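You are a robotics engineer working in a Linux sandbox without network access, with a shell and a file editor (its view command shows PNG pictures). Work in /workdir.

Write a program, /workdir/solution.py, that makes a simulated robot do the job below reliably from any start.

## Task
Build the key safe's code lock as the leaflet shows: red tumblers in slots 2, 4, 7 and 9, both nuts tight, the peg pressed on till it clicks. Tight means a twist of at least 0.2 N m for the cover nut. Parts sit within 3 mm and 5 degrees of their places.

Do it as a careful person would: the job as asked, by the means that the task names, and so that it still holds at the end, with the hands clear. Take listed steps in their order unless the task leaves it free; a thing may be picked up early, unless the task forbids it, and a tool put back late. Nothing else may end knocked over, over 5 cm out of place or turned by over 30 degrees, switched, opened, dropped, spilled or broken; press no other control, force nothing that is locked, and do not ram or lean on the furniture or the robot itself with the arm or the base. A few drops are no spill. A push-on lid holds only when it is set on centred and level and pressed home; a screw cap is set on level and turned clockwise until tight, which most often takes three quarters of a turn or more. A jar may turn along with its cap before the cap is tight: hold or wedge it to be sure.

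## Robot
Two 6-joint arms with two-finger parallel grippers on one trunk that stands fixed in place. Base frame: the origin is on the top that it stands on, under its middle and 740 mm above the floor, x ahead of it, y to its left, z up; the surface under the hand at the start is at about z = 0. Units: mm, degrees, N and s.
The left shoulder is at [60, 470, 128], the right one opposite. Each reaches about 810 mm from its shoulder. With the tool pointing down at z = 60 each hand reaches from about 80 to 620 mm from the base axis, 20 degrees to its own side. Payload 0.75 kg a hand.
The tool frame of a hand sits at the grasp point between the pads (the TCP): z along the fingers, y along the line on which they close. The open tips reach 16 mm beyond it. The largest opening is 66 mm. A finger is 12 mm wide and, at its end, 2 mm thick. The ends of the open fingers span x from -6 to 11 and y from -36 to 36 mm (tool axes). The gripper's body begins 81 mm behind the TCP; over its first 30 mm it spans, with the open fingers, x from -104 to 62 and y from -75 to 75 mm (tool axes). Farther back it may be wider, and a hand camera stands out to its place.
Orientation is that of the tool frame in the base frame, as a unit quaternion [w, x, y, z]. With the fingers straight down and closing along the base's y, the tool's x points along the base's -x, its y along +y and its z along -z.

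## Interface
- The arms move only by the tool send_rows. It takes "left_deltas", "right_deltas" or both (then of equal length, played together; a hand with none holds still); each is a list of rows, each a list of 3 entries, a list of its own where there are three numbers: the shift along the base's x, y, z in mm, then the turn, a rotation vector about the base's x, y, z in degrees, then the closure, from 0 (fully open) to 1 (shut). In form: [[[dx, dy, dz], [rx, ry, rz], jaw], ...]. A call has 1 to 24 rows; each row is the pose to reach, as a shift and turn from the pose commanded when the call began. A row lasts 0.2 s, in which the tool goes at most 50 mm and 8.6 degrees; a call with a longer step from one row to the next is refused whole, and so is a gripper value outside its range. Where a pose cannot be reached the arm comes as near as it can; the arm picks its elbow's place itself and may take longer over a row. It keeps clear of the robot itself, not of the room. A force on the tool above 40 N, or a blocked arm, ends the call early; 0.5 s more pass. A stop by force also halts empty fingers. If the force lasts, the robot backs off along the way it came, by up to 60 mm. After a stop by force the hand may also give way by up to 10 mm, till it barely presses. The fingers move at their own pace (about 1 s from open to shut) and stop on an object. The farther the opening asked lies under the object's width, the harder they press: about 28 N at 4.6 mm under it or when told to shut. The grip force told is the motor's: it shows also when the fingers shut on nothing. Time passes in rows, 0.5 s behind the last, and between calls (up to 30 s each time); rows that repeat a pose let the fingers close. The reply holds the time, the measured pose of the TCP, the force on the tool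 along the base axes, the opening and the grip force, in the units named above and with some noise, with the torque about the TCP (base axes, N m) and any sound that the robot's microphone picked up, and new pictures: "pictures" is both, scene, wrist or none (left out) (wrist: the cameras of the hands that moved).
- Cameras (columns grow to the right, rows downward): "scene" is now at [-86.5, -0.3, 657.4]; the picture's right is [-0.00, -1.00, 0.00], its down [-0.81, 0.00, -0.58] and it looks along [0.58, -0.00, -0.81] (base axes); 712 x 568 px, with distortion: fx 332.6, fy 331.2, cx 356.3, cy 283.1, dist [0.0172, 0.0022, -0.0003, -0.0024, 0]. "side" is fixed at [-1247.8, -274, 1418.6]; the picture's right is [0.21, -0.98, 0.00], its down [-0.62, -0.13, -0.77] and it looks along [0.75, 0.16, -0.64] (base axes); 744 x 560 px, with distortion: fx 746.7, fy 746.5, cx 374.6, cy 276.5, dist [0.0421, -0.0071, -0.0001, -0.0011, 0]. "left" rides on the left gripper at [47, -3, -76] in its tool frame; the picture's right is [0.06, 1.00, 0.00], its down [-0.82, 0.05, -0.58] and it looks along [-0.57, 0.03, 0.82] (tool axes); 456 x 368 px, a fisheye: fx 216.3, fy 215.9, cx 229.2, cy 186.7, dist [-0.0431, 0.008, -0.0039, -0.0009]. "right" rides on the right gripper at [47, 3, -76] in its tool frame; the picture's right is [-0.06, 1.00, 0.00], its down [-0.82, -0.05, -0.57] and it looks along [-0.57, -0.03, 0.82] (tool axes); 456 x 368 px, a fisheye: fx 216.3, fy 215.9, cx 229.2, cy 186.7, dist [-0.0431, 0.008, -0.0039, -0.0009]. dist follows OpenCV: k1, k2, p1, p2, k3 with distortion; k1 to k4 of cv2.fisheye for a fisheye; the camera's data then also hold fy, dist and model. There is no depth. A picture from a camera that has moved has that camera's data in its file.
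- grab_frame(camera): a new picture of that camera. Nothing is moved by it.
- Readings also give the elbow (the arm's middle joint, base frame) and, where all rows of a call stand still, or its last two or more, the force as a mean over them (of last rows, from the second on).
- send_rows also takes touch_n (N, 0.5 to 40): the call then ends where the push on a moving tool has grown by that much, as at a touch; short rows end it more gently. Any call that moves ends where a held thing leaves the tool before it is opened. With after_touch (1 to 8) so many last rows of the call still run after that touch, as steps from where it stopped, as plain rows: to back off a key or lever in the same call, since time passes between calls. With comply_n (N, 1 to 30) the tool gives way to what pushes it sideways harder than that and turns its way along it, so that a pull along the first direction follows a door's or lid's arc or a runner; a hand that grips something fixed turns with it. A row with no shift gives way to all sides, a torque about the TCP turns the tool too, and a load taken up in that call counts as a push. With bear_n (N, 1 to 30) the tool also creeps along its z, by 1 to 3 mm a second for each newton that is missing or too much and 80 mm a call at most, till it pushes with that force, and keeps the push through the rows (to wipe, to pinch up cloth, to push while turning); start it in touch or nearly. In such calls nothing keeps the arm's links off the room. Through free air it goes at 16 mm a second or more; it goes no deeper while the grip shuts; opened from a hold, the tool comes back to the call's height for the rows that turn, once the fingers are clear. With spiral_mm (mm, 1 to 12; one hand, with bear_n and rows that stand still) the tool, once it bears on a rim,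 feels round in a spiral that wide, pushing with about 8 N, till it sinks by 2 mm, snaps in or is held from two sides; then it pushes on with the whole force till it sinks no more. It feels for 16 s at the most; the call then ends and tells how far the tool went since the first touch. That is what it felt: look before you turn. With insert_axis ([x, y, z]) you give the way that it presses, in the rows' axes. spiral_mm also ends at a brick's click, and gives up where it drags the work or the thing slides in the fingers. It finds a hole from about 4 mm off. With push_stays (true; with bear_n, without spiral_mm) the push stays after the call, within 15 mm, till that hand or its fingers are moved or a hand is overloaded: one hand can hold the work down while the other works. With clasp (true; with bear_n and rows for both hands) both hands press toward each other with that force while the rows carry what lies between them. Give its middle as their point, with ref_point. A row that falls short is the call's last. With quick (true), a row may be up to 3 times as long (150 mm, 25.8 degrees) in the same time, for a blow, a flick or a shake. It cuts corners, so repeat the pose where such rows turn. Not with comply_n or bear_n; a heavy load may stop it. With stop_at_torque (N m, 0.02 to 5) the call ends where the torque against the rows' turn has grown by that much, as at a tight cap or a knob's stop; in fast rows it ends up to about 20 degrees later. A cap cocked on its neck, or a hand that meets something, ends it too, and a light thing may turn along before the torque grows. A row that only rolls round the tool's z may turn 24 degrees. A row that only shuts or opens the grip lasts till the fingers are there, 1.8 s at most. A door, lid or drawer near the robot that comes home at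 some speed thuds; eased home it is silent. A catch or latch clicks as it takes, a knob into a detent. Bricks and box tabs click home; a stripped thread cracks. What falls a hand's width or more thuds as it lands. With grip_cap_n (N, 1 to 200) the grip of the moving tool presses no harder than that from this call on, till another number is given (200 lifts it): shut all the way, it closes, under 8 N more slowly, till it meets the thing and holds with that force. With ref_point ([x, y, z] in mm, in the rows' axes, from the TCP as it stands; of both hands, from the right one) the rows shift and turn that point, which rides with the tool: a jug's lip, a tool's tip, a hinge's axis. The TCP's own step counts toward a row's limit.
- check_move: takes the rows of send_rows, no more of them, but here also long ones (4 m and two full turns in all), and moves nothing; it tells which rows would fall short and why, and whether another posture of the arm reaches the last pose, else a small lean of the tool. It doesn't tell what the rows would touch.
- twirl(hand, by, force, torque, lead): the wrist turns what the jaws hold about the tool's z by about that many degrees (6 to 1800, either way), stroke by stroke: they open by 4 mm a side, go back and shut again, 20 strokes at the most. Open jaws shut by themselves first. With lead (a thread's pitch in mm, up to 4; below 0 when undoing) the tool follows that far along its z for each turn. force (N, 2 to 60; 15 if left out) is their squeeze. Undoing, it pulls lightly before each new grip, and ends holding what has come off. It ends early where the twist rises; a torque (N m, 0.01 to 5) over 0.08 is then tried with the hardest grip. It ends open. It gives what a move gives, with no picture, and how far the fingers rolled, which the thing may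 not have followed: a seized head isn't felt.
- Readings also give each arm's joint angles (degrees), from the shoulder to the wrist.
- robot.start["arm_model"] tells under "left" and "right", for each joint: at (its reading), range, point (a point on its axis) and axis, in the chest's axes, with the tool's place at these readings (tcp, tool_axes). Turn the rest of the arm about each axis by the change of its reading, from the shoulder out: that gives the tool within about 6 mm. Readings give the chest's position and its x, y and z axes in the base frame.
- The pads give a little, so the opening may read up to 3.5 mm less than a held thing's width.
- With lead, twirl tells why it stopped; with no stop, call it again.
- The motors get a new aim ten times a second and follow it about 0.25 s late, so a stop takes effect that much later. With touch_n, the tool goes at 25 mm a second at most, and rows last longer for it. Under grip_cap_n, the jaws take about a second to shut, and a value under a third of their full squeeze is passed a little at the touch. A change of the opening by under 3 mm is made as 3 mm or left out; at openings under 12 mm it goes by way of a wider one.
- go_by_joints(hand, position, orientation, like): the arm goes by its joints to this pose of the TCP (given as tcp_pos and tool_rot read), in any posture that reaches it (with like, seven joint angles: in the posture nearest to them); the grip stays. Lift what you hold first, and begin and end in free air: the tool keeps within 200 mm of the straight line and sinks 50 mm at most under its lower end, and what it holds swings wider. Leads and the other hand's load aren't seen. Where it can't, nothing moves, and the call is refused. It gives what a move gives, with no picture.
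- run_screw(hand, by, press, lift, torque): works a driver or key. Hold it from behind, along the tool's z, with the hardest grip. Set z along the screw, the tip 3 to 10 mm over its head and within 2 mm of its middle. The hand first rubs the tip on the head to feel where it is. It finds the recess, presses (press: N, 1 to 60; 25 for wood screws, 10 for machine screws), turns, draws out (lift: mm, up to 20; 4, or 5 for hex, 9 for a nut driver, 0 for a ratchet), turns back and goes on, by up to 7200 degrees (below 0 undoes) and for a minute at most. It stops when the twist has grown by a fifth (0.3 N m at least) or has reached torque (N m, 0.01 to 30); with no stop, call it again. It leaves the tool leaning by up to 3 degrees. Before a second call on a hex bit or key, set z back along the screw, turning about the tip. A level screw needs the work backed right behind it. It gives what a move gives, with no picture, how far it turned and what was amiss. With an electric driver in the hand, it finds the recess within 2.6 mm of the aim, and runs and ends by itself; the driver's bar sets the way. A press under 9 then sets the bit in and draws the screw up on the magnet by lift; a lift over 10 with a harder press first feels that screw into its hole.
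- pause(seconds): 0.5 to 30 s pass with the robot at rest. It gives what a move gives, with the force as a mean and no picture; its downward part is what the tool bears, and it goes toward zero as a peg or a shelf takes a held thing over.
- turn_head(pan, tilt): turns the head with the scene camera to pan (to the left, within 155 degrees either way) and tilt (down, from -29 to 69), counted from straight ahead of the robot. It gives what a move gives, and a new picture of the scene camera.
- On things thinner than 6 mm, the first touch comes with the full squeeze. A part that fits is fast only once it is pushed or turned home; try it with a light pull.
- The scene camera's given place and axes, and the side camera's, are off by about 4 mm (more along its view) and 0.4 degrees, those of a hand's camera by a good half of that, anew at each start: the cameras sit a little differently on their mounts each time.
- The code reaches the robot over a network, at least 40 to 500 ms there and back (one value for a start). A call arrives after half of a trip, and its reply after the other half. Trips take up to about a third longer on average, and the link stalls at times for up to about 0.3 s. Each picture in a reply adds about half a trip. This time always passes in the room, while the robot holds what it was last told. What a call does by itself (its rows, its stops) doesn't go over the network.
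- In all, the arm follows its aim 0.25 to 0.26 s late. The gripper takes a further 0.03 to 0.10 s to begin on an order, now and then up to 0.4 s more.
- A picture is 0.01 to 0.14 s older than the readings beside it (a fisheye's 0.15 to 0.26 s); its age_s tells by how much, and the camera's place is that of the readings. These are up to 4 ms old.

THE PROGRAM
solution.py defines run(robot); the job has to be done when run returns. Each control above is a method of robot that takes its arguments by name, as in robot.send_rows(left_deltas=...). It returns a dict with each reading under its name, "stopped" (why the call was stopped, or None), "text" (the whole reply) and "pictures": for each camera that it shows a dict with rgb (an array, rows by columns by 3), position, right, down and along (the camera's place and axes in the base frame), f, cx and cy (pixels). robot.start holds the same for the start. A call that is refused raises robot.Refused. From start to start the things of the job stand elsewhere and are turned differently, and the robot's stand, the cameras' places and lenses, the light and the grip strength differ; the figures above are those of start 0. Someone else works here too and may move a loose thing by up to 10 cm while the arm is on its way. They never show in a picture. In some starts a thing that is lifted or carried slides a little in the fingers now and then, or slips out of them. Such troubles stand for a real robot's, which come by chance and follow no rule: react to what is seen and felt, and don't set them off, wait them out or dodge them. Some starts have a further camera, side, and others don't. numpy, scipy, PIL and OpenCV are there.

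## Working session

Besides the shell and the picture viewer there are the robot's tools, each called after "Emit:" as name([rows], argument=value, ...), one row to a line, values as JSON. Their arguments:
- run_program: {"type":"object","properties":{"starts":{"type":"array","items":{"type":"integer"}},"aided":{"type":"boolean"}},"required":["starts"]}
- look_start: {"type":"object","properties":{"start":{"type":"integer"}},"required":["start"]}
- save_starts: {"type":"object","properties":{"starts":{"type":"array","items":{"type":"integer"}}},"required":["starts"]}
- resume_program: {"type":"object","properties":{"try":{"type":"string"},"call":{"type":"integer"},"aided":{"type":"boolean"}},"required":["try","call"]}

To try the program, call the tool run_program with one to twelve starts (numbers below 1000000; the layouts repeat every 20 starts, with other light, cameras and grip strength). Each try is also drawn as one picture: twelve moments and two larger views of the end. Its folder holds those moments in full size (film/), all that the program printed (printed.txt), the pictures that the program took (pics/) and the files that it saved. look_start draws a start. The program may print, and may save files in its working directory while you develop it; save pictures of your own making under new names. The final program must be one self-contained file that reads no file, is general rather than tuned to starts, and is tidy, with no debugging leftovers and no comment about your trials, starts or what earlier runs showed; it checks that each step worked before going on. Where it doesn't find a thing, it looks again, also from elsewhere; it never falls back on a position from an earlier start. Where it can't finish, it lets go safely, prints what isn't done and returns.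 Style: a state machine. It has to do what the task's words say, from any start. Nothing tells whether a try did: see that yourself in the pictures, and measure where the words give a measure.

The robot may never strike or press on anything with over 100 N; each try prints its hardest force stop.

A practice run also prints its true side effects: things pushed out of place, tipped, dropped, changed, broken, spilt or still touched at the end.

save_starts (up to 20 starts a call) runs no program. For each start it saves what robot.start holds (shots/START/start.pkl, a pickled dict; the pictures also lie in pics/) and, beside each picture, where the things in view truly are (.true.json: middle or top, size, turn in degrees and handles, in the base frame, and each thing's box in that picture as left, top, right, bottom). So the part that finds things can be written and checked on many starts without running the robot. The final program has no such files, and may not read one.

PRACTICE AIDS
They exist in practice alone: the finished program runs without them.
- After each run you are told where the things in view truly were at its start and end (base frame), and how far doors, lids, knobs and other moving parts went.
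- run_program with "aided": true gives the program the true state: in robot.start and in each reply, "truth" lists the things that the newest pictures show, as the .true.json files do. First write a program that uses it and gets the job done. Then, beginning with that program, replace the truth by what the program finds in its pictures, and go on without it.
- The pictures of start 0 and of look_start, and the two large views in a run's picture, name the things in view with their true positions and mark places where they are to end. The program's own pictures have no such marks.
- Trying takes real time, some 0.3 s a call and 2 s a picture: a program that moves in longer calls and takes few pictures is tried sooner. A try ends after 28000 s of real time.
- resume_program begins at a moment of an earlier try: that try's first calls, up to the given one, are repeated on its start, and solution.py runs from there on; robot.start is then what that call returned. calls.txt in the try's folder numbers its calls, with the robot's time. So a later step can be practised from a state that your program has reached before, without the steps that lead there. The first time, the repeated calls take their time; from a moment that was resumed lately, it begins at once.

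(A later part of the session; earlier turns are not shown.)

```bash
cd /workdir && ls && wc -l src/* && cat build.sh && cat src/70_job.py
```

```text
build.sh
data
dev
mont.py
old
pics
runs
shots
solution.py
src
start0
tmp
   99 src/10_geometry.py
   80 src/20_view.py
  185 src/30_board.py
  360 src/40_parts.py
  278 src/50_arm.py
  235 src/60_plan.py
  542 src/70_job.py
 1779 total
#!/bin/bash
# usage: build.sh [final | RESUME-tuple]
cd /workdir
python - "$@" <<'PY'
import glob,sys
s='\n\n\n'.join(open(f).read().strip('\n') for f in sorted(glob.glob('src/*.py')))+'\n'
a=sys.argv[1:]
if a[:1]!=['final']:
    s+='\n'+open('dev/rec.py').read()+open('dev/hook.py').read()
    if a: s=s.replace('RESUME=None','RESUME='+a[0])
open('solution.py','w').write(s);compile(s,'s','exec')
PY


# ---------------------------------------------------------------- the job

@dataclass(eq=False)
class Step:
    """One part to build in. seat is where it comes to rest by its weight, in the case's frame.

    It meets the rim at entry above that, is let go at release, and is then screwed or pressed on by home.
    """
    name: str
    kind: Kind
    seat: np.ndarray
    entry: float = 13.0
    release: float = 3.0
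    home: float = 0.0
    part: Part = None
    done: bool = False
    attempts: int = 0


def leaflet_steps():
    digits = sorted(SLOTS, key=lambda digit: digit not in CODE)
    return [Step("slide", SLIDE, shift(*CHANNEL, 36) @ turn(Z, 90)),
            Step("spring", SPRING, shift(*POCKET, 37), release=7),
            *(Step(f"tumbler {digit}", RED if digit in CODE else BLUE, shift(*SLOTS[digit], 38)) for digit in digits),
            Step("cover", COVER, shift(0, 0, 67), 18, 0.5),
            Step("left nut", NUT, shift(*STUDS[0], 70), 8.5, 0, 6),
            Step("right nut", NUT, shift(*STUDS[1], 70), 8.5, 0, 6),
            Step("peg", PEG, shift(0, 0, 88), 5, 0, 2)]


State = Enum("State", "WAKE CALIBRATE SURVEY CHOOSE SEARCH INSPECT PLAN PICK SEAT SET_DOWN CHECK SCREW TIGHTEN "
                      "PRESS RECOVER FINISH END")

MAX_ATTEMPTS, MAX_SETBACKS = 25, 80
HEAD_TURNS = ((0, 55), (25, 50), (-25, 50), (0, 35), (0, 68))
SEARCH_POINTS = grid((-150, -20, 110, 210), np.linspace(-390, 390, 7), [15])
STILL = np.diag([2, 2, 0.4, 0.7, 0.7, 4])
IN_SEAT = np.diag([0.5, 0.5, 3, 1.5, 1.5, 2])
GRIPPED, SLID = np.diag([0.8, 0.3, 0.5, 0.7, 2.5, 1]), np.diag([3, 0.3, 3, 0.7, 15, 1])
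NUT_OPENING, STROKE, RUN_DOWN_TORQUE, TIGHT_TORQUE = 36.0, 150.0, 0.1, 0.3
HOLD_FORCE, PRESS_FORCES, PRESS_LIMIT = 15.0, range(6, 35, 3), 35.0


def ways_to_slide(tool, part):
    """Unit nudges of a held part: along the tool's axes, and about them at the pads."""
    axes = tool[:3, :3].T
    swing = np.radians(np.cross(axes, part.centre - carry(tool, PAD)))
    return np.block([[axes, np.zeros((3, 3))], [swing, axes]])


class Job:
    """The state machine. Each state is the method of its name, which returns the next state."""

    def __init__(self, robot):
        self.robot, self.bench, self.steps = robot, Bench(), leaflet_steps()
        self.arms, self.base, self.head = [], None, None
        self.part, self.transfer, self.held, self.held_anchor = None, None, None, None
        self.blanks, self.tried, self.unsearched = [], [], []
        self.leaflet_foot = LEAFLET_FOOT

    def run(self):
        state, setbacks = State.WAKE, 0
        while state is not State.END:
            try:
                state = getattr(self, state.name.lower())()
            except (Setback, self.robot.Refused) as trouble:
                print(f"{state.name.lower()}: {trouble}")
                setbacks += 1
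                state = State.RECOVER if setbacks < MAX_SETBACKS and self.arms else State.FINISH

    @property
    def step(self):
        return next((step for step in self.steps if not step.done), None)

    # ------------------------------------------------------------ moving and looking

    def obstacles(self, *but):
        return self.bench.boxes(*but) + furniture(self.base, self.leaflet_foot)

    def loose_parts(self):
        return [part for part in self.bench.parts if not part.seated]

    def seat_pose(self, height=0.0):
        return shift(0, 0, height) @ self.bench.case @ self.step.seat

    def on_table(self, points):
        """Which places are in front of the leaflet and clear of the robot's mast and shoulders."""
        x, y, _ = carry(inv(self.base), points).T
        return ((points[:, 0] < 237) & (np.abs(points[:, 1]) < 480) & (x > 30)
                & (np.hypot(x, y) > 55) & (np.hypot(x - 60, np.abs(y) - 470) > 115))

    def on_case(self, part):
        return (np.abs(carry(inv(self.bench.case), part.centre)[0, :2]) < CASE_BOXES[0].half[:2]).all()

    def arms_by_distance(self, point):
        return sorted(self.arms, key=lambda arm: norm(carry(self.base, arm.shoulder) - point))

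    def park(self, arm):
        if np.abs(arm.q - arm.parking).max() > 4:
            arm.set_opening(FULL_OPENING)
            arm.move(route(arm, arm.parking, self.obstacles()))

    def travel(self, arm, q):
        """Takes the empty hand to that posture, with the other one out of the way, and looks."""
        self.park(self.arms[arm is self.arms[0]])
        arm.move(route(arm, q, self.obstacles()), picture=True)
        return arm.look(self.bench)

    def retreat(self, arm, picture=False):
        height = max(BACK_OFF, 75 - carry(arm.tool(), TIP)[0, 2])
        arm.move(arm.line(backed_off(arm.tool(), height)), picture)

    def views_of(self, point, distance, earlier=()):
        """Two close views of the point from different sides; none where no hand gets there."""
        for arm, further in itertools.product(self.arms_by_distance(point), (0, 40)):
            views = []
            while len(views) < 2:
                q = viewpoint(arm, point, distance + further, self.obstacles(), [*earlier, *views])
                if q is None:
                    break
                arm.set_opening(FULL_OPENING)
                views.append(self.travel(arm, q))
            if views:
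                return views
        return []

    def missing_kinds(self):
        return [kind for kind in KINDS if any(step.kind is kind and not step.part for step in self.steps)]

    def find_anew(self, views, point, radius):
        """Replaces what is known of the loose parts around the point by what the views show."""
        def within(points):
            shown = np.any([sample(view.clear, view.project(points)) for view in views], 0)
            return shown & (norm((points - point)[:, :2], axis=1) < radius) & self.on_table(points)

        kinds = [kind for kind in self.missing_kinds() if kind is not COVER or self.step.kind is COVER]
        kept = [part for part in self.bench.parts
                if part.seated or part.kind not in kinds or not within(part.centre[None])[0]]
        self.bench.parts = list(kept)
        if self.step.kind is SPRING:
            pose, score = find_coils(self.bench, views, point, radius)
            if score > COILS_SEEN and self.on_table(pose[None, :3, 3]):
                self.bench.parts.append(Part(SPRING, pose, 1.0, exact=True))
        find_parts(self.bench, views, within, kinds)
        return self.bench.parts[len(kept):]

    # ------------------------------------------------------------ finding the next part

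    def wake(self):
        """Finds the board and the hands' true poses."""
        view = View(self.robot.start["pictures"]["scene"])
        self.base = self.bench.find_base(view)
        for pan, tilt in HEAD_TURNS:
            if self.base is None:
                view = View(self.robot.turn_head(pan=pan, tilt=tilt)["pictures"]["scene"])
                self.base = self.bench.find_base(view)
        if self.base is None:
            print("the work board is not in sight")
            return State.FINISH
        self.head = view.pose
        self.arms = [Arm(self.robot, side, self.base) for side in ("left", "right")]
        for arm in self.arms:
            arm.look(self.bench)
        return State.CALIBRATE

    def calibrate(self):
        """Each hand looks at the lock case from two sides, which fixes the case and the errors of its arm."""
        self.bench.doubt_case(1)
        for arm in self.arms:
            self.views_of(carry(self.bench.case, (0, 40 * arm.sign, CASE_TOP))[0], 110)
        return State.SURVEY

    def survey(self):
        """With the arms aside, the head camera shows roughly where the loose parts are."""
        if not self.step:
            return State.FINISH
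        for arm in self.arms:
            self.park(arm)
        view = View(self.robot.grab_frame(camera="scene")["pictures"]["scene"])
        view.pose = self.head
        self.bench.parts = [part for part in self.bench.parts if part.exact]
        find_parts(self.bench, [add_cues(view)], self.on_table, self.missing_kinds())
        kept = []
        for part in sorted(self.bench.parts, key=lambda part: (not part.exact, -part.score)):
            blank = any(other.kind.colour == part.kind.colour and norm(other.centre - part.centre) < 20
                        for other in self.blanks)
            surplus = part.kind in (SPRING, COVER) and any(other.kind is part.kind for other in kept)
            if part.exact or not (blank or surplus):
                kept.append(part)
        self.bench.parts = kept
        return State.CHOOSE

    def choose(self):
        """Takes up the leaflet's next step. A stray part on the lock case comes first."""
        step = self.step
        step.attempts += 1
        if step.attempts > MAX_ATTEMPTS:
            return State.FINISH
        if step.part:
            return State.CHECK

        def effort(part):
            tries = sum(norm(point - part.centre) < 15 for point in self.tried)
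            return (2 * tries + 3 * (part.kind is not step.kind) + (tilt_of(part.pose) > 20) - 20 * self.on_case(part)
                    + norm(part.centre - self.seat_pose()[:3, 3]) / 200)

        candidates = [part for part in self.loose_parts() if part.kind is step.kind or self.on_case(part)
                      or part.kind.colour == step.kind.colour and not part.exact]
        if not candidates:
            return State.SEARCH
        self.part = min(candidates, key=effort)
        self.tried.append(self.part.centre)
        return State.INSPECT

    def search(self):
        """Goes over the table with the hand cameras, outward from where the last part was seen."""
        last = self.part.centre if self.part else np.zeros(3)
        if not self.unsearched:
            self.blanks, self.unsearched = [], list(SEARCH_POINTS[self.on_table(SEARCH_POINTS)])
        self.unsearched.sort(key=lambda point: -norm(point - last))
        while self.unsearched:
            point = self.unsearched.pop()
            views = self.views_of(point, 110)
            if views and any(part.kind is self.step.kind for part in self.find_anew(views, point, 100)):
                return State.CHOOSE
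        self.step.attempts += MAX_ATTEMPTS // 3
        return State.SURVEY

    def inspect(self):
        """Measures the chosen part and its neighbours from close by."""
        rough, earlier = self.part, []
        size = max(rough.kind.half.max(), 25)
        for _ in range(2):
            views = self.views_of(rough.centre, 50 + 0.6 * size, earlier)
            earlier += views
            found = self.find_anew(views, rough.centre, 55 + 0.8 * size) if views else []
            found = [part for part in found if part.kind.colour == rough.kind.colour]
            self.part = min(found, key=lambda part: norm(part.centre - rough.centre) - 30 * part.score, default=rough)
            if not found or self.part.exact:
                break
        if not (found and self.part.exact and norm(self.part.centre - rough.centre) < 1.5 * size):
            self.blanks.append(rough)
            rough.exact = False
            return State.SURVEY
        return State.PLAN if self.part.kind is self.step.kind or self.on_case(self.part) else State.CHOOSE

    def plan(self):
        """Finds a grasp for the part, or for a neighbour that is in the way."""
        part = self.part
        touch = carry(part.pose, part.kind.corners) @ (1, 0, -np.tan(np.radians(LEAFLET_LEAN)))
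        self.leaflet_foot = max(self.leaflet_foot, touch.max())
        neighbours = [other for other in self.loose_parts() if other.exact and 0 < norm(other.centre - part.centre) < 60]
        for margin, other in itertools.product((2.5, 1, -0.5), [part, *neighbours]):
            seat = self.seat_pose(self.step.release) if other.kind is self.step.kind else None
            self.transfer = plan_transfer(self.arms, other, seat, self.obstacles(other), margin)
            if self.transfer:
                self.part = other
                return State.PICK
        raise Setback(f"no room to take the {part.kind.name}")

    # ------------------------------------------------------------ carrying it

    def follow_part(self, view):
        part = self.part
        if part.kind is SPRING and tilt_of(part.pose) > 45:
            pose, score = find_coils(self.bench, [view], part.centre, 8)
            pose = pose if pose[:3, 2] @ part.pose[:3, 2] > 0 else pose @ INVERTED
        else:
            pose, score = refine([view], part.kind, part.pose, self.bench.boxes(part), STILL, (7, 4, 2, 2))
        if score < 0.3:
            raise Setback(f"the {part.kind.name} is not where it was")
        if part.kind.round:
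            pose = pose @ turn(Z, -untwist(inv(part.pose) @ pose)[5])
        part.pose = pose

    def is_holding(self):
        return -4 < self.transfer.arm.opening - self.transfer.width < 2

    def watch_load(self):
        """Looks at the part in the fingers, where it may have slid or turned."""
        arm, part = self.transfer.arm, self.part
        part.pose = arm.tool() @ self.held
        if not self.is_holding():
            raise Setback(f"the {part.kind.name} has slipped")
        view, tool, boxes = arm.look(self.bench), arm.tool(), self.bench.boxes(part)
        part.pose = tool @ self.held
        if part.kind is SPRING:  # too like the steel case to be told from it
            return
        ways = ways_to_slide(tool, part)
        part.pose, score = refine([view], part.kind, tool @ self.held_anchor, boxes, GRIPPED @ ways)
        slid, slid_score = refine([view], part.kind, part.pose, boxes, SLID @ ways, (14, 9, 5, 3, 2, 2))
        if slid_score > max(score + 0.15, 0.5):
            part.pose, self.held_anchor = slid, inv(tool) @ slid
        self.held = inv(tool) @ part.pose

    def bring(self, pose):
        """Carries the part through free air to that pose."""
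        arm = self.transfer.arm
        q = arm.joints(pose @ inv(self.held))
        if not np.isfinite(strain(0.97 * q)):
            raise Setback("the place is out of reach")
        arm.move(route(arm, q, self.obstacles(self.part), carry(self.held, self.part.kind.corners)), picture=True)
        self.watch_load()

    def ease(self, pose):
        arm = self.transfer.arm
        arm.move(arm.line(pose @ inv(self.held)), picture=True)
        self.watch_load()

    def lower(self, pose, first, last, firmness):
        """Lowers the part toward the last height above the pose, till it lags by more than firmness.

        Gives the height that it has come to.
        """
        arm = self.transfer.arm
        for aim in np.arange(first, last - firmness - 3, -3):
            arm.drive(arm.joints(shift(0, 0, aim) @ pose @ inv(self.held)))
            height = (arm.tool() @ self.held)[2, 3] - pose[2, 3]
            if height < last + 1.5 or height > aim + firmness:
                break
        return height

    def let_go(self):
        self.transfer.arm.grip(self.transfer.width + 8)
        self.part.pose, self.held = self.transfer.arm.tool() @ self.held, None
        self.retreat(self.transfer.arm)

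    def pick(self):
        """Grips the part, looking at it on the way down, and lifts it."""
        transfer, arm, part = self.transfer, self.transfer.arm, self.part
        part.exact, planned = False, inv(transfer.grasp)
        arm.set_opening(transfer.opening)
        self.follow_part(self.travel(arm, arm.joints(backed_off(part.pose @ transfer.grasp))))
        for attempt in range(4):
            if attempt:
                arm.move(arm.line(backed_off(part.pose @ transfer.grasp, 7)))
            arm.move(arm.line(part.pose @ transfer.grasp, 8), picture=True)
            self.follow_part(arm.look(self.bench))
            if norm(gap(planned, inv(arm.tool()) @ part.pose)[:3]) < 1.8 + 0.5 * attempt:
                break
        else:
            raise Setback(f"the fingers do not get round the {part.kind.name}")
        arm.grip(0)
        self.held = self.held_anchor = nudge(planned, gap(planned, inv(arm.tool()) @ part.pose) * (1, 0, 1, 0, 1, 0))
        if not self.is_holding():
            self.let_go()
            self.blanks.append(part)
            raise Setback(f"the grip missed the {part.kind.name}")
        arm.move(arm.line(backed_off(arm.tool())), picture=True)
        self.watch_load()
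        return State.SEAT if transfer.to_seat else State.SET_DOWN

    def seat(self):
        """Feels the part into its seat with light pecks, round the place where the camera sees the seat."""
        step, arm = self.step, self.transfer.arm
        facing = min(step.kind.symmetries, key=lambda pose: norm(gap(self.seat_pose() @ pose, self.transfer.goal)))
        self.bring(self.seat_pose(step.entry + 22) @ facing)
        self.ease(self.seat_pose(step.entry + 9) @ facing)
        arm.clicked = False
        for peck in range(6 if step.kind is SPRING else 10):
            aim = shift(*carry(turn(Z, 137.5 * peck), [0.5 * np.sqrt(peck), 0, 0])[0]) @ self.seat_pose() @ facing
            self.ease(shift(0, 0, step.entry + 3.5) @ aim)
            height = self.lower(aim, step.entry - 3, step.entry - 4.5, 4.5 if step.kind in (RED, BLUE) else 2.2)
            if height > step.entry - 2.5:
                continue
            if height > step.release + 1.5:
                self.lower(aim, height - 3.5, step.release, 5)
            self.watch_load()
            miss = gap(self.seat_pose(step.release) @ facing, self.part.pose)
            if norm(miss[:2]) < 2.5 and miss[2] < 3.5 and tilt_of(self.part.pose) < 200 / step.kind.half.max():
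                self.let_go()
                step.part = self.part
                return State.CHECK
        self.ease(self.seat_pose(step.entry + 22) @ facing)
        self.bench.doubt_case(0.5)
        raise Setback(f"the {step.name} does not go in")

    def set_down(self):
        """Stands the part on a free piece of the mat, to take it anew."""
        goal = self.transfer.goal
        self.bring(shift(0, 0, 25) @ goal)
        self.ease(shift(0, 0, 5) @ goal)
        self.lower(goal, 1.5, -2, 1.5)
        self.let_go()
        return State.INSPECT

    def check(self):
        """Looks whether the part sits in its seat."""
        step, part = self.step, self.step.part
        guess = self.seat_pose(part.centre[2] - step.seat[2, 3] if part.seated else 0)
        part.pose, part.seated, part.exact, step.part, self.part = guess, False, False, None, part
        views = self.views_of(part.centre, 55 + 0.6 * part.kind.half.max())
        pose, score = refine(views, part.kind, guess, self.bench.boxes(part), IN_SEAT, (7, 4, 2, 2))
        miss = gap(self.seat_pose(), pose)
        if score < 0.35 or norm(miss[:2]) > 2.5 or not -step.home - 5 < miss[2] < 2.5 or tilt_of(pose) > 5:
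            print(f"the {step.name} does not sit right")
            return State.INSPECT
        part.pose = self.seat_pose(np.clip(miss[2], -step.home, 0))
        part.seated, part.exact, step.part, self.tried, self.unsearched = True, True, part, [], []
        step.done = not step.home
        return {NUT: State.SCREW, PEG: State.PRESS}.get(step.kind, State.SURVEY)

    # ------------------------------------------------------------ making it fast

    def round_nut(self, arm, roll, height=0.0, offset=0.0):
        """The posture with the upright fingers beside the nut, which lies that far off the wrist's axis."""
        centre = np.r_[self.seat_pose()[:2, 3], self.step.part.centre[2] + height]
        q = np.r_[arm.joints(shift(*centre) @ DOWN @ shift(0, 0, -PAD[2]))[:5], roll]
        return arm.joints(arm.tool(q) @ shift(-offset))

    def follow_nut(self, view):
        """How far the nut has still to go down."""
        step, nut = self.step, self.step.part
        guess = self.seat_pose(nut.centre[2] - step.seat[2, 3])
        pose, score = refine([view], NUT, guess, self.bench.boxes(nut), np.diag([0.2, 0.2, 2, 1, 1, 1]), (5, 3, 2, 2))
        if score < 0.3:
            raise Setback("the nut is not on its stud")
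        sunk = np.clip(step.seat[2, 3] - pose[2, 3], 0, step.home)
        nut.pose = self.seat_pose(-sunk)
        return step.home - sunk

    def grip_nut(self, arm):
        arm.grip(0)
        if not -4 < arm.opening - NUT.pinches[0].width < 2:
            raise Setback("the grip missed the nut")

    def screw(self):
        """Runs the nut down in strokes of the wrist till it bears on the cover."""
        arm = self.arms_by_distance(self.step.part.centre)[0]
        arm.set_opening(NUT_OPENING)
        self.travel(arm, self.round_nut(arm, -STROKE, 25))
        for _ in range(14):
            arm.move(self.round_nut(arm, -STROKE), picture=True)
            left = self.follow_nut(arm.look(self.bench))
            self.grip_nut(arm)
            arm.push(2)
            free = arm.roll(STROKE, 22 if left > 2 else 8, stop_at_torque=RUN_DOWN_TORQUE)
            arm.grip(NUT_OPENING)
            self.bench.doubt_case(0.1 if free else 1)
            if not free and left < 2:
                self.retreat(arm)
                return State.TIGHTEN
            arm.roll(-STROKE)
        raise Setback("the nut does not run down")

    def touch(self, arm, tools, *but):
        """Brings the shut fingertips down on a point, with the best of these tool poses."""
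        arm.set_opening(0)
        above = shift(0, 0, 14) @ tools
        q = best_posture(arm, above, 0, 0, self.obstacles(*but), 5)
        if q is None:
            raise Setback("no room to press")
        tool = shift(0, 0, -14) @ arm.tool(q)
        in_case = inv(self.bench.case) @ tool
        arm.move(route(arm, q, self.obstacles()), picture=True)
        for height in (4, -1.5):
            arm.look(self.bench)
            arm.move(arm.line(shift(0, 0, height) @ self.bench.case @ in_case, 5), picture=height > 0)

    def tighten(self):
        """One hand holds the lock down while the other twists the nut tight."""
        arm, helper = self.arms_by_distance(self.step.part.centre)
        self.travel(arm, self.round_nut(arm, -60, 25, PAD[0]))
        lean = turn(X, -30 * helper.sign) @ turn(Z, [0, 180, -90 * helper.sign]) @ DOWN @ shift(*-TIP)
        self.touch(helper, self.bench.case @ shift(-32, 62 * helper.sign, COVER_TOP) @ lean)
        helper.push(HOLD_FORCE)
        arm.move(self.round_nut(arm, -40, 0, PAD[0]))
        arm.roll(-35)
        friction = np.mean([arm.twisting(), arm.twisting()])
        self.grip_nut(arm)
        torque = 0
        for angle in range(-31, 50, 4):
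            arm.roll(angle)
            torque = max(torque, arm.twisting() - friction)
            if torque > TIGHT_TORQUE:
                break
        arm.grip(NUT_OPENING)
        self.bench.doubt_case(1)
        self.retreat(helper)
        self.park(helper)
        self.retreat(arm)
        if torque < 0.85 * TIGHT_TORQUE:
            raise Setback("the nut is not tight yet")
        self.step.done = True
        return State.SURVEY

    def press(self):
        """Presses the peg home with the shut fingertips, harder and harder till it clicks."""
        step, arm = self.step, self.transfer.arm
        self.park(self.arms[arm is self.arms[0]])
        self.touch(arm, self.seat_pose(PEG.half[2]) @ leaning_tools([0]) @ shift(*-TIP), step.part)
        for newtons in PRESS_FORCES:
            arm.push(newtons)
            if arm.clicked or norm(arm.reply[arm.side + "_contact_force"]) > PRESS_LIMIT:
                break
        self.retreat(arm)
        if not arm.clicked:
            raise Setback("the peg has not clicked")
        step.done = True
        return State.SURVEY

    # ------------------------------------------------------------ setbacks and the end

    def recover(self):
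        """Frees the hands. A part that is still in the fingers is set down on the mat."""
        if self.held is not None:
            arm, part = self.transfer.arm, self.part
            arm.grip(0)
            part.pose = arm.tool() @ self.held
            if arm.opening < 4:
                self.held = None
            else:
                self.retreat(arm)
                self.transfer = plan_set_down(replace(self.transfer, grasp=inv(self.held), width=arm.opening + 1),
                                              self.obstacles(part))
                return State.SET_DOWN
        self.free_hands()
        return State.SURVEY

    def free_hands(self):
        for arm in sorted(self.arms, key=lambda arm: arm.opening):
            if carry(arm.tool(), TIP)[0, 2] < 110:
                if arm.jaw == 1 and arm.opening > 4:
                    arm.grip(arm.opening + 9)
                self.retreat(arm)
            self.park(arm)

    def finish(self):
        """Takes the hands clear and tells what is not done."""
        try:
            self.free_hands()
        except (Setback, self.robot.Refused) as trouble:
            print(f"the hands are not parked: {trouble}")
        undone = [step.name for step in self.steps if not step.done]
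        print("not done: " + ", ".join(undone) if undone else "the lock is built")
        return State.END


def run(robot):
    Job(robot).run()
```

```bash
cd /workdir && cat src/10_geometry.py src/20_view.py src/30_board.py
```

```text
"""Builds the key safe's code lock with two arms.

Poses are 4x4 matrices in mm and degrees. Unless named otherwise they are in the board frame:
its origin is on the table under the place of the lock case, its axes are the work board's.
"""
import itertools
import re
from dataclasses import dataclass, replace
from enum import Enum

import cv2
import numpy as np
from scipy.spatial.transform import Rotation

inv = np.linalg.inv
norm = np.linalg.norm
X, Y, Z = 0, 1, 2


class Setback(Exception):
    """Something did not go as expected; the job looks again and goes on from there."""


# ---------------------------------------------------------------- geometry

def shift(x=0.0, y=0.0, z=0.0):
    x, y, z = np.broadcast_arrays(x, y, z)
    pose = np.tile(np.eye(4), x.shape + (1, 1))
    pose[..., :3, 3] = np.stack([x, y, z], -1)
    return pose


def turn(axis, degrees):
    angle = np.radians(degrees)
    pose = np.tile(np.eye(4), np.shape(angle) + (1, 1))
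    i, j = (axis + 1) % 3, (axis + 2) % 3
    pose[..., i, i] = pose[..., j, j] = np.cos(angle)
    pose[..., j, i] = np.sin(angle)
    pose[..., i, j] = -np.sin(angle)
    return pose


def twist(vector):
    """The pose given by a shift and a rotation vector."""
    pose = np.eye(4)
    pose[:3, :3] = cv2.Rodrigues(np.radians(vector[3:6]))[0]
    pose[:3, 3] = vector[:3]
    return pose


def untwist(pose):
    return np.r_[pose[:3, 3], Rotation.from_matrix(pose[:3, :3]).as_rotvec(degrees=True)]


def nudge(pose, vector):
    """The pose shifted along, and turned on the spot about, the axes of its parent frame."""
    moved = twist(vector)
    moved[:3, :3] = moved[:3, :3] @ pose[:3, :3]
    moved[:3, 3] += pose[:3, 3]
    return moved


def gap(start, end):
    """The vector that nudges one pose onto another."""
    return np.r_[end[:3, 3] - start[:3, 3], untwist(end @ inv(start))[3:]]


def carry(pose, points):
    return np.atleast_2d(points) @ np.swapaxes(pose[..., :3, :3], -1, -2) + pose[..., None, :3, 3]


def unit(vectors):
    return vectors / (norm(vectors, axis=-1, keepdims=True) + 1e-12)


def angle_between(a, b):
    return np.degrees(np.arccos(np.clip(np.sum(unit(a) * unit(b), -1), -1, 1)))


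def tilt_of(pose):
    """How far the pose's z axis is off the vertical, be it up or down."""
    return np.degrees(np.arccos(np.abs(pose[..., 2, 2]).clip(0, 1)))


def grid(*axes):
    return np.array(list(itertools.product(*axes)), float)


def solve(residuals, x, prior, scale, steps=3):
    """Robust least squares with a zero-mean prior; gives the solution and its information."""
    for _ in range(steps):
        r = residuals(x)
        jacobian = np.array([residuals(x + step) - r for step in np.eye(len(x)) * 0.01]).T * 100
        weighted = jacobian.T / (1 + (r / scale) ** 2)
        information = weighted @ jacobian
        x = x - np.linalg.solve(information + prior, weighted @ r + prior @ x)
    return x, information


# ---------------------------------------------------------------- pictures

class View:
    """One picture with its lens and the pose of its camera."""

    def __init__(self, picture):
        self.rgb = cv2.GaussianBlur(np.asarray(picture["rgb"], np.float32), (0, 0), 0.7)
        self.focal = np.array([picture["f"], picture.get("fy", picture["f"])])
        self.centre = np.array([picture["cx"], picture["cy"]])
        self.fisheye = picture.get("model") == "fisheye"
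        self.dist = np.array(picture.get("dist", [0] * 5), float)
        axes = np.array([picture["right"], picture["down"], picture["along"]]).T
        self.pose = shift(*picture["position"])
        self.pose[:3, :3] = Rotation.from_matrix(axes).as_matrix()
        self.clear = np.ones(self.rgb.shape[:2], np.uint8)
        if self.fisheye:
            rows, columns = np.indices(self.clear.shape)
            self.clear[np.hypot(columns - self.centre[0], rows - self.centre[1]) > self.focal[0]] = 0

    def project(self, points, pose=None):
        pose = self.pose if pose is None else pose
        p = (points - pose[:3, 3]) @ pose[:3, :3]
        k = self.dist
        if self.fisheye:
            r = np.hypot(p[..., 0], p[..., 1]) + 1e-9
            angle = np.arctan2(r, p[..., 2])
            a = np.minimum(angle, 1.3) ** 2
            bent = angle * (1 + a * (k[0] + a * (k[1] + a * (k[2] + a * k[3]))))
            return p[..., :2] * (bent / r)[..., None] * self.focal + self.centre
        depth = np.maximum(p[..., 2], 0.25 * norm(p, axis=-1))
        x, y = p[..., 0] / depth, p[..., 1] / depth
        r = x * x + y * y
        gain = 1 + r * (k[0] + r * (k[1] + r * k[4]))
        return np.stack([x * gain + 2 * k[2] * x * y + k[3] * (r + 2 * x * x),
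                         y * gain + 2 * k[3] * x * y + k[2] * (r + 2 * y * y)], -1) * self.focal + self.centre

    def rays(self, pixels):
        plane = ((np.reshape(pixels, (-1, 1, 2)) - self.centre) / self.focal).astype(float)
        undistort = cv2.fisheye.undistortPoints if self.fisheye else cv2.undistortPoints
        plane = undistort(plane, np.eye(3), self.dist)[:, 0]
        return unit(np.c_[plane, np.ones(len(plane))]) @ self.pose[:3, :3].T

    def hit(self, pixels, height):
        """Where the pixels' rays meet the level plane at that height."""
        rays, eye = self.rays(pixels), self.pose[:3, 3]
        return eye + rays * ((height - eye[2]) / np.minimum(rays[:, 2], -1e-3))[:, None]


def sample(image, pixels):
    if not pixels.size:
        return np.zeros(pixels.shape[:-1] + image.shape[2:], image.dtype)
    places = np.reshape(pixels, (-1, pixels.shape[-2], 2)).astype(np.float32)
    return cv2.remap(image, places, None, cv2.INTER_LINEAR).reshape(pixels.shape[:-1] + image.shape[2:])


def disc(size):
    return cv2.getStructuringElement(cv2.MORPH_ELLIPSE, (int(size) | 1,) * 2)


def edge_normals(view, points, tangents, outwards, pose=None):
    """Pixels of edge points, their normals in the picture and the pixels per mm along those."""
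    pixels = view.project(points, pose)
    along = view.project(points + 0.1 * tangents, pose) - pixels
    normals = unit(np.c_[along[:, 1], -along[:, 0]])
    gain = 10 * np.sum((view.project(points + 0.1 * outwards, pose) - pixels) * normals, 1)
    return pixels, normals * np.sign(gain)[:, None], np.abs(gain)


def seek_edges(image, pixels, normals, reach):
    """Where the image falls most steeply along each normal, and how steeply (0: nowhere)."""
    steps = np.arange(-reach - 1, reach + 1.01, 0.5)
    profile = sample(image, pixels[:, None] + normals[:, None] * steps[:, None])
    fall = (profile[:, :-4] - profile[:, 4:]) / 2
    best = fall.argmax(1)
    inner = best.clip(1, fall.shape[1] - 2)
    before, peak, after = (fall[np.arange(len(best)), inner + i] for i in (-1, 0, 1))
    offset = steps[2:-2][inner] + (0.25 * (before - after) / np.minimum(before - 2 * peak + after, -1e-6)).clip(-1, 1)
    return pixels + normals * offset[:, None], np.where(best == inner, peak, 0)


# ---------------------------------------------------------------- the board and the lock case

MAT_TOP, RACK_TOP, CASE_TOP, RAIL_TOP, COVER_TOP, STUD_TOP = 12.0, 21.3, 37.0, 52.0, 58.0, 72.0
SLOTS = {digit: (28.0 if i < 5 else -28.0, 50.0 - 25 * (i % 5))
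         for i, digit in enumerate((1, 2, 3, 4, 5, 6, 7, 8, 9, 0))}
CODE = (2, 4, 7, 9)
CHANNEL, POCKET, STUDS = (0.0, 11.0), (0.0, -55.0), ((0.0, 83.0), (0.0, -83.0))
RACKS = ((-45.0, 230.0), (45.0, 230.0))


@dataclass(eq=False)
class Box:
    pose: np.ndarray
    half: np.ndarray


def block(centre, half_x, half_y, top, bottom=0.0):
    return Box(shift(*centre, (top + bottom) / 2), np.array([half_x, half_y, (top - bottom) / 2]))


def moved(pose, boxes):
    return [Box(pose @ box.pose, box.half) for box in boxes]


BOARD = block((45, 0), 160, 350, MAT_TOP, -50)
BOARD_BOXES = [block((0, 0), 2000, 2000, 0, -200), BOARD] + [block(rack, 16, 98, RACK_TOP) for rack in RACKS]
CASE_BOXES = [block((0, 0), 52, 98, CASE_TOP)] + [block(stud, 39.4, 7.1, RAIL_TOP) for stud in STUDS]
STUD_BOXES = [block(stud, 3, 3, STUD_TOP) for stud in STUDS]


def in_boxes(boxes, points):
    """The points in each box's own frame, and the boxes' half sizes."""
    return carry(inv([box.pose for box in boxes]), points), np.array([box.half for box in boxes])[:, None]


def distances(boxes, points):
    """Signed distance of every point from every box."""
    local, half = in_boxes(boxes, points)
    x, y, z = np.moveaxis(np.abs(local) - half, -1, 0)
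    return np.sqrt(x.clip(0) ** 2 + y.clip(0) ** 2 + z.clip(0) ** 2) + np.maximum(np.maximum(x, y), z).clip(None, 0)


def hidden(eye, points, boxes, margin=1.5):
    """Which points lie behind or deep in one of the boxes; a box does not hide its own surface."""
    local, half = in_boxes(boxes, points)
    way = in_boxes(boxes, eye)[0] - local + 1e-9
    low, high = (-half - margin - local) / way, (half + margin - local) / way
    enter, leave = np.minimum(low, high).max(-1), np.maximum(low, high).min(-1)
    return ((enter > 0) & (enter < 1) & (leave > enter) | (np.abs(local) < half - 1.5).all(-1)).any(0)


def rim(centre, half_x, half_y, height, spacing, hole=False):
    """Edge points of a level rectangle: place, and direction from bright to dark."""
    rows = []
    for normal in np.array([(1, 0), (-1, 0), (0, 1), (0, -1)]):
        side = np.abs(normal[::-1]) * (half_x, half_y)
        for t in np.linspace(-1, 1, max(4, int(2 * side.max() / spacing) + 1))[1:-1]:
            rows.append([*(centre + normal * (half_x, half_y) + t * side), height, *(-normal if hole else normal), 0])
    return np.array(rows)


def bench_edges():
    """Edge points, their directions, which are the case's, and which show only if a wall faces the camera."""
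    around = carry(turn(Z, np.arange(0, 360, 30)), [1, 0, 0])[:, 0]
    board = [rim((45, 0), 156, 346, MAT_TOP, 10, hole=True)] + [rim(rack, 16, 98, RACK_TOP, 9) for rack in RACKS]
    board_rims = [rim((x, y + 40 * i), 7.5, 4.5, RACK_TOP, 4, hole=True) for x, y in RACKS for i in range(-2, 3)]
    case_rims = [rim(slot, 7.55, 4.7, CASE_TOP, 3, hole=True) for slot in SLOTS.values()]
    case_rims += [rim(stud, 39.4, 7.1, RAIL_TOP, 7) for stud in STUDS]
    case_rims += [rim(CHANNEL, 6.6, 50.7, CASE_TOP, 6, hole=True), np.c_[(*POCKET, CASE_TOP) + 7.6 * around, -around]]
    groups = [np.vstack(board), np.vstack(board_rims), rim((0, 0), 52, 98, CASE_TOP, 6), np.vstack(case_rims)]
    group = np.repeat(np.arange(4), [len(rows) for rows in groups])
    return *np.split(np.vstack(groups), 2, 1), group >= 2, group % 2 == 1


EDGES, EDGE_OUTWARDS, ON_CASE, NEEDS_WALL = bench_edges()
EDGE_BIAS = 0.14


class Bench:
    """Where the lock case and the parts are, as far as it is known."""

    def __init__(self):
        self.case = np.eye(4)
        self.case_spread = np.zeros((3, 3))
        self.parts = []

    def doubt_case(self, mm):
        """The case stands loose on the board, so it may have slid by about that much."""
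        self.case_spread += np.diag([mm, mm, mm / 2]) ** 2

    def fixtures(self):
        return BOARD_BOXES + moved(self.case, CASE_BOXES + STUD_BOXES)

    def boxes(self, *but):
        parts = [part for part in self.parts if part not in but]
        return self.fixtures() + [box for part in parts for box in moved(part.pose, part.kind.boxes)]

    def support_height(self, points):
        """The height of what a thing rests on at these places."""
        boxes = BOARD_BOXES + moved(self.case, CASE_BOXES[:1])
        boxes += [moved(part.pose, COVER.boxes)[0] for part in self.parts if part.kind is COVER]
        local, half = in_boxes(boxes, points)
        tops = np.array([[box.pose[2, 3] + box.half[2]] for box in boxes])
        return np.max((np.abs(local) < half)[..., :2].all(-1) * tops, 0)

    def shifted_case(self, x):
        return nudge(self.case, [x[0], x[1], 0, 0, 0, x[2]])

    def edges(self, case, chosen=slice(None)):
        return np.where(ON_CASE[chosen, None], carry(case, EDGES[chosen]), EDGES[chosen])

    def visible_edges(self, view, case, boxes):
        points = self.edges(case)
        outwards = np.where(ON_CASE[:, None], EDGE_OUTWARDS @ case[:3, :3].T, EDGE_OUTWARDS)
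        pixels, normals, gain = edge_normals(view, points, np.cross(outwards, [0, 0, 1]), outwards)
        to_eye = view.pose[:3, 3] - points
        wall_pixels = 10 * view.focal[0] * np.sum(to_eye * outwards, 1) / np.sum(to_eye ** 2, 1)
        seen = (sample(view.clear, pixels) > 0) & (gain > 0.25) & (~NEEDS_WALL | (wall_pixels > 3))
        seen[seen] = ~hidden(view.pose[:3, 3], points[seen], boxes)
        return np.flatnonzero(seen), pixels[seen], normals[seen]

    def search_turn(self, view):
        """The turn of the camera that lays the long outlines best on the mat's borders."""
        chosen, _, normals = self.visible_edges(view, self.case, self.boxes())
        points, normals = self.edges(self.case, chosen)[~NEEDS_WALL[chosen]], normals[~NEEDS_WALL[chosen]]
        red, green = view.rgb[..., 0], view.rgb[..., 1]
        off_mat = np.clip(10 * (red - green) / (red + green + 10) + 1, -1, 1) * view.clear
        off_mat = cv2.GaussianBlur(off_mat, (0, 0), 3)

        def score(vector):
            pixels = view.project(points, view.pose @ twist(vector))
            return np.sum(sample(off_mat, pixels - 4 * normals) - sample(off_mat, pixels + 4 * normals))

        steps = np.arange(-9.1, 9.2, 1.3)
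        best = max(grid([0], [0], [0], steps, steps, np.arange(-8, 8.1, 2)), key=score)
        return gap(view.pose, view.pose @ twist(best))

    def register(self, view, covariance, lost=False):
        """Corrects camera and case by the edges in the picture. Gives the information on the camera, or None."""
        guess, boxes = view.pose, self.boxes()
        image = view.rgb[..., 0] / max(np.percentile(view.rgb[::4, ::4, 0], 90), 60)
        self.doubt_case(0.08)
        prior = np.zeros((9, 9))
        prior[:6, :6], prior[6:, 6:] = inv(covariance), inv(self.case_spread)
        x = np.r_[self.search_turn(view) if lost else np.zeros(6), 0, 0, 0]
        for reach in (12, 8, 5, 3, 2, 2) if lost else (7, 4, 2, 2):
            view.pose = nudge(guess, x)
            expected, pixels, normals = self.visible_edges(view, self.shifted_case(x[6:]), boxes)
            view.pose = guess
            found, strength = seek_edges(image, pixels, normals, reach)
            chosen, found, normals = (a[strength > 0.03] for a in (expected, found, normals))
            if len(chosen) < 15:
                return None

            def residuals(x):
                projected = view.project(self.edges(self.shifted_case(x[6:]), chosen), nudge(guess, x))
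                return np.sum((projected - found) * normals, 1) + EDGE_BIAS

            x, information = solve(residuals, x, prior / 2, reach / 4)
        if np.sum(np.abs(residuals(x)) < 1) < 0.5 * len(expected):
            return None
        view.pose, self.case = nudge(guess, x), self.shifted_case(x[6:])
        posterior = inv(2 * information + prior)
        self.case_spread = posterior[6:, 6:]
        return inv(posterior[:6, :6]) - prior[:6, :6]

    def find_base(self, view):
        """The robot's base in the board frame, from a picture of the head camera; None without a board."""
        white = np.median(view.rgb[view.rgb[..., 2] >= np.percentile(view.rgb[..., 2], 88)], 0)
        red, green, blue = np.moveaxis((view.rgb + 5) / white, -1, 0)
        mat = ((green > 1.27 * red) & (blue > 1.27 * red) & (blue < 1.35 * green)).astype(np.uint8)
        count, labels, stats, _ = cv2.connectedComponentsWithStats(cv2.morphologyEx(mat, cv2.MORPH_OPEN, disc(3)))
        if count < 2:
            return None
        rows, columns = np.nonzero(labels == 1 + stats[1:, cv2.CC_STAT_AREA].argmax())
        centre, size, angle = cv2.minAreaRect(view.hit(np.c_[columns, rows], MAT_TOP)[:, :2].astype(np.float32))
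        angle = (angle + (90 if size[0] > size[1] else 0) + 90) % 180 - 90
        reported = view.pose
        view.pose = inv(shift(*centre) @ turn(Z, angle) @ shift(-BOARD.pose[0, 3])) @ reported
        if self.register(view, np.diag([15, 15, 15, 1, 1, 1]) ** 2) is None:
            return None
        base = turn(Z, gap(reported, view.pose)[5])
        return shift(*(view.pose[:2, 3] - (base @ reported)[:2, 3])) @ base
```

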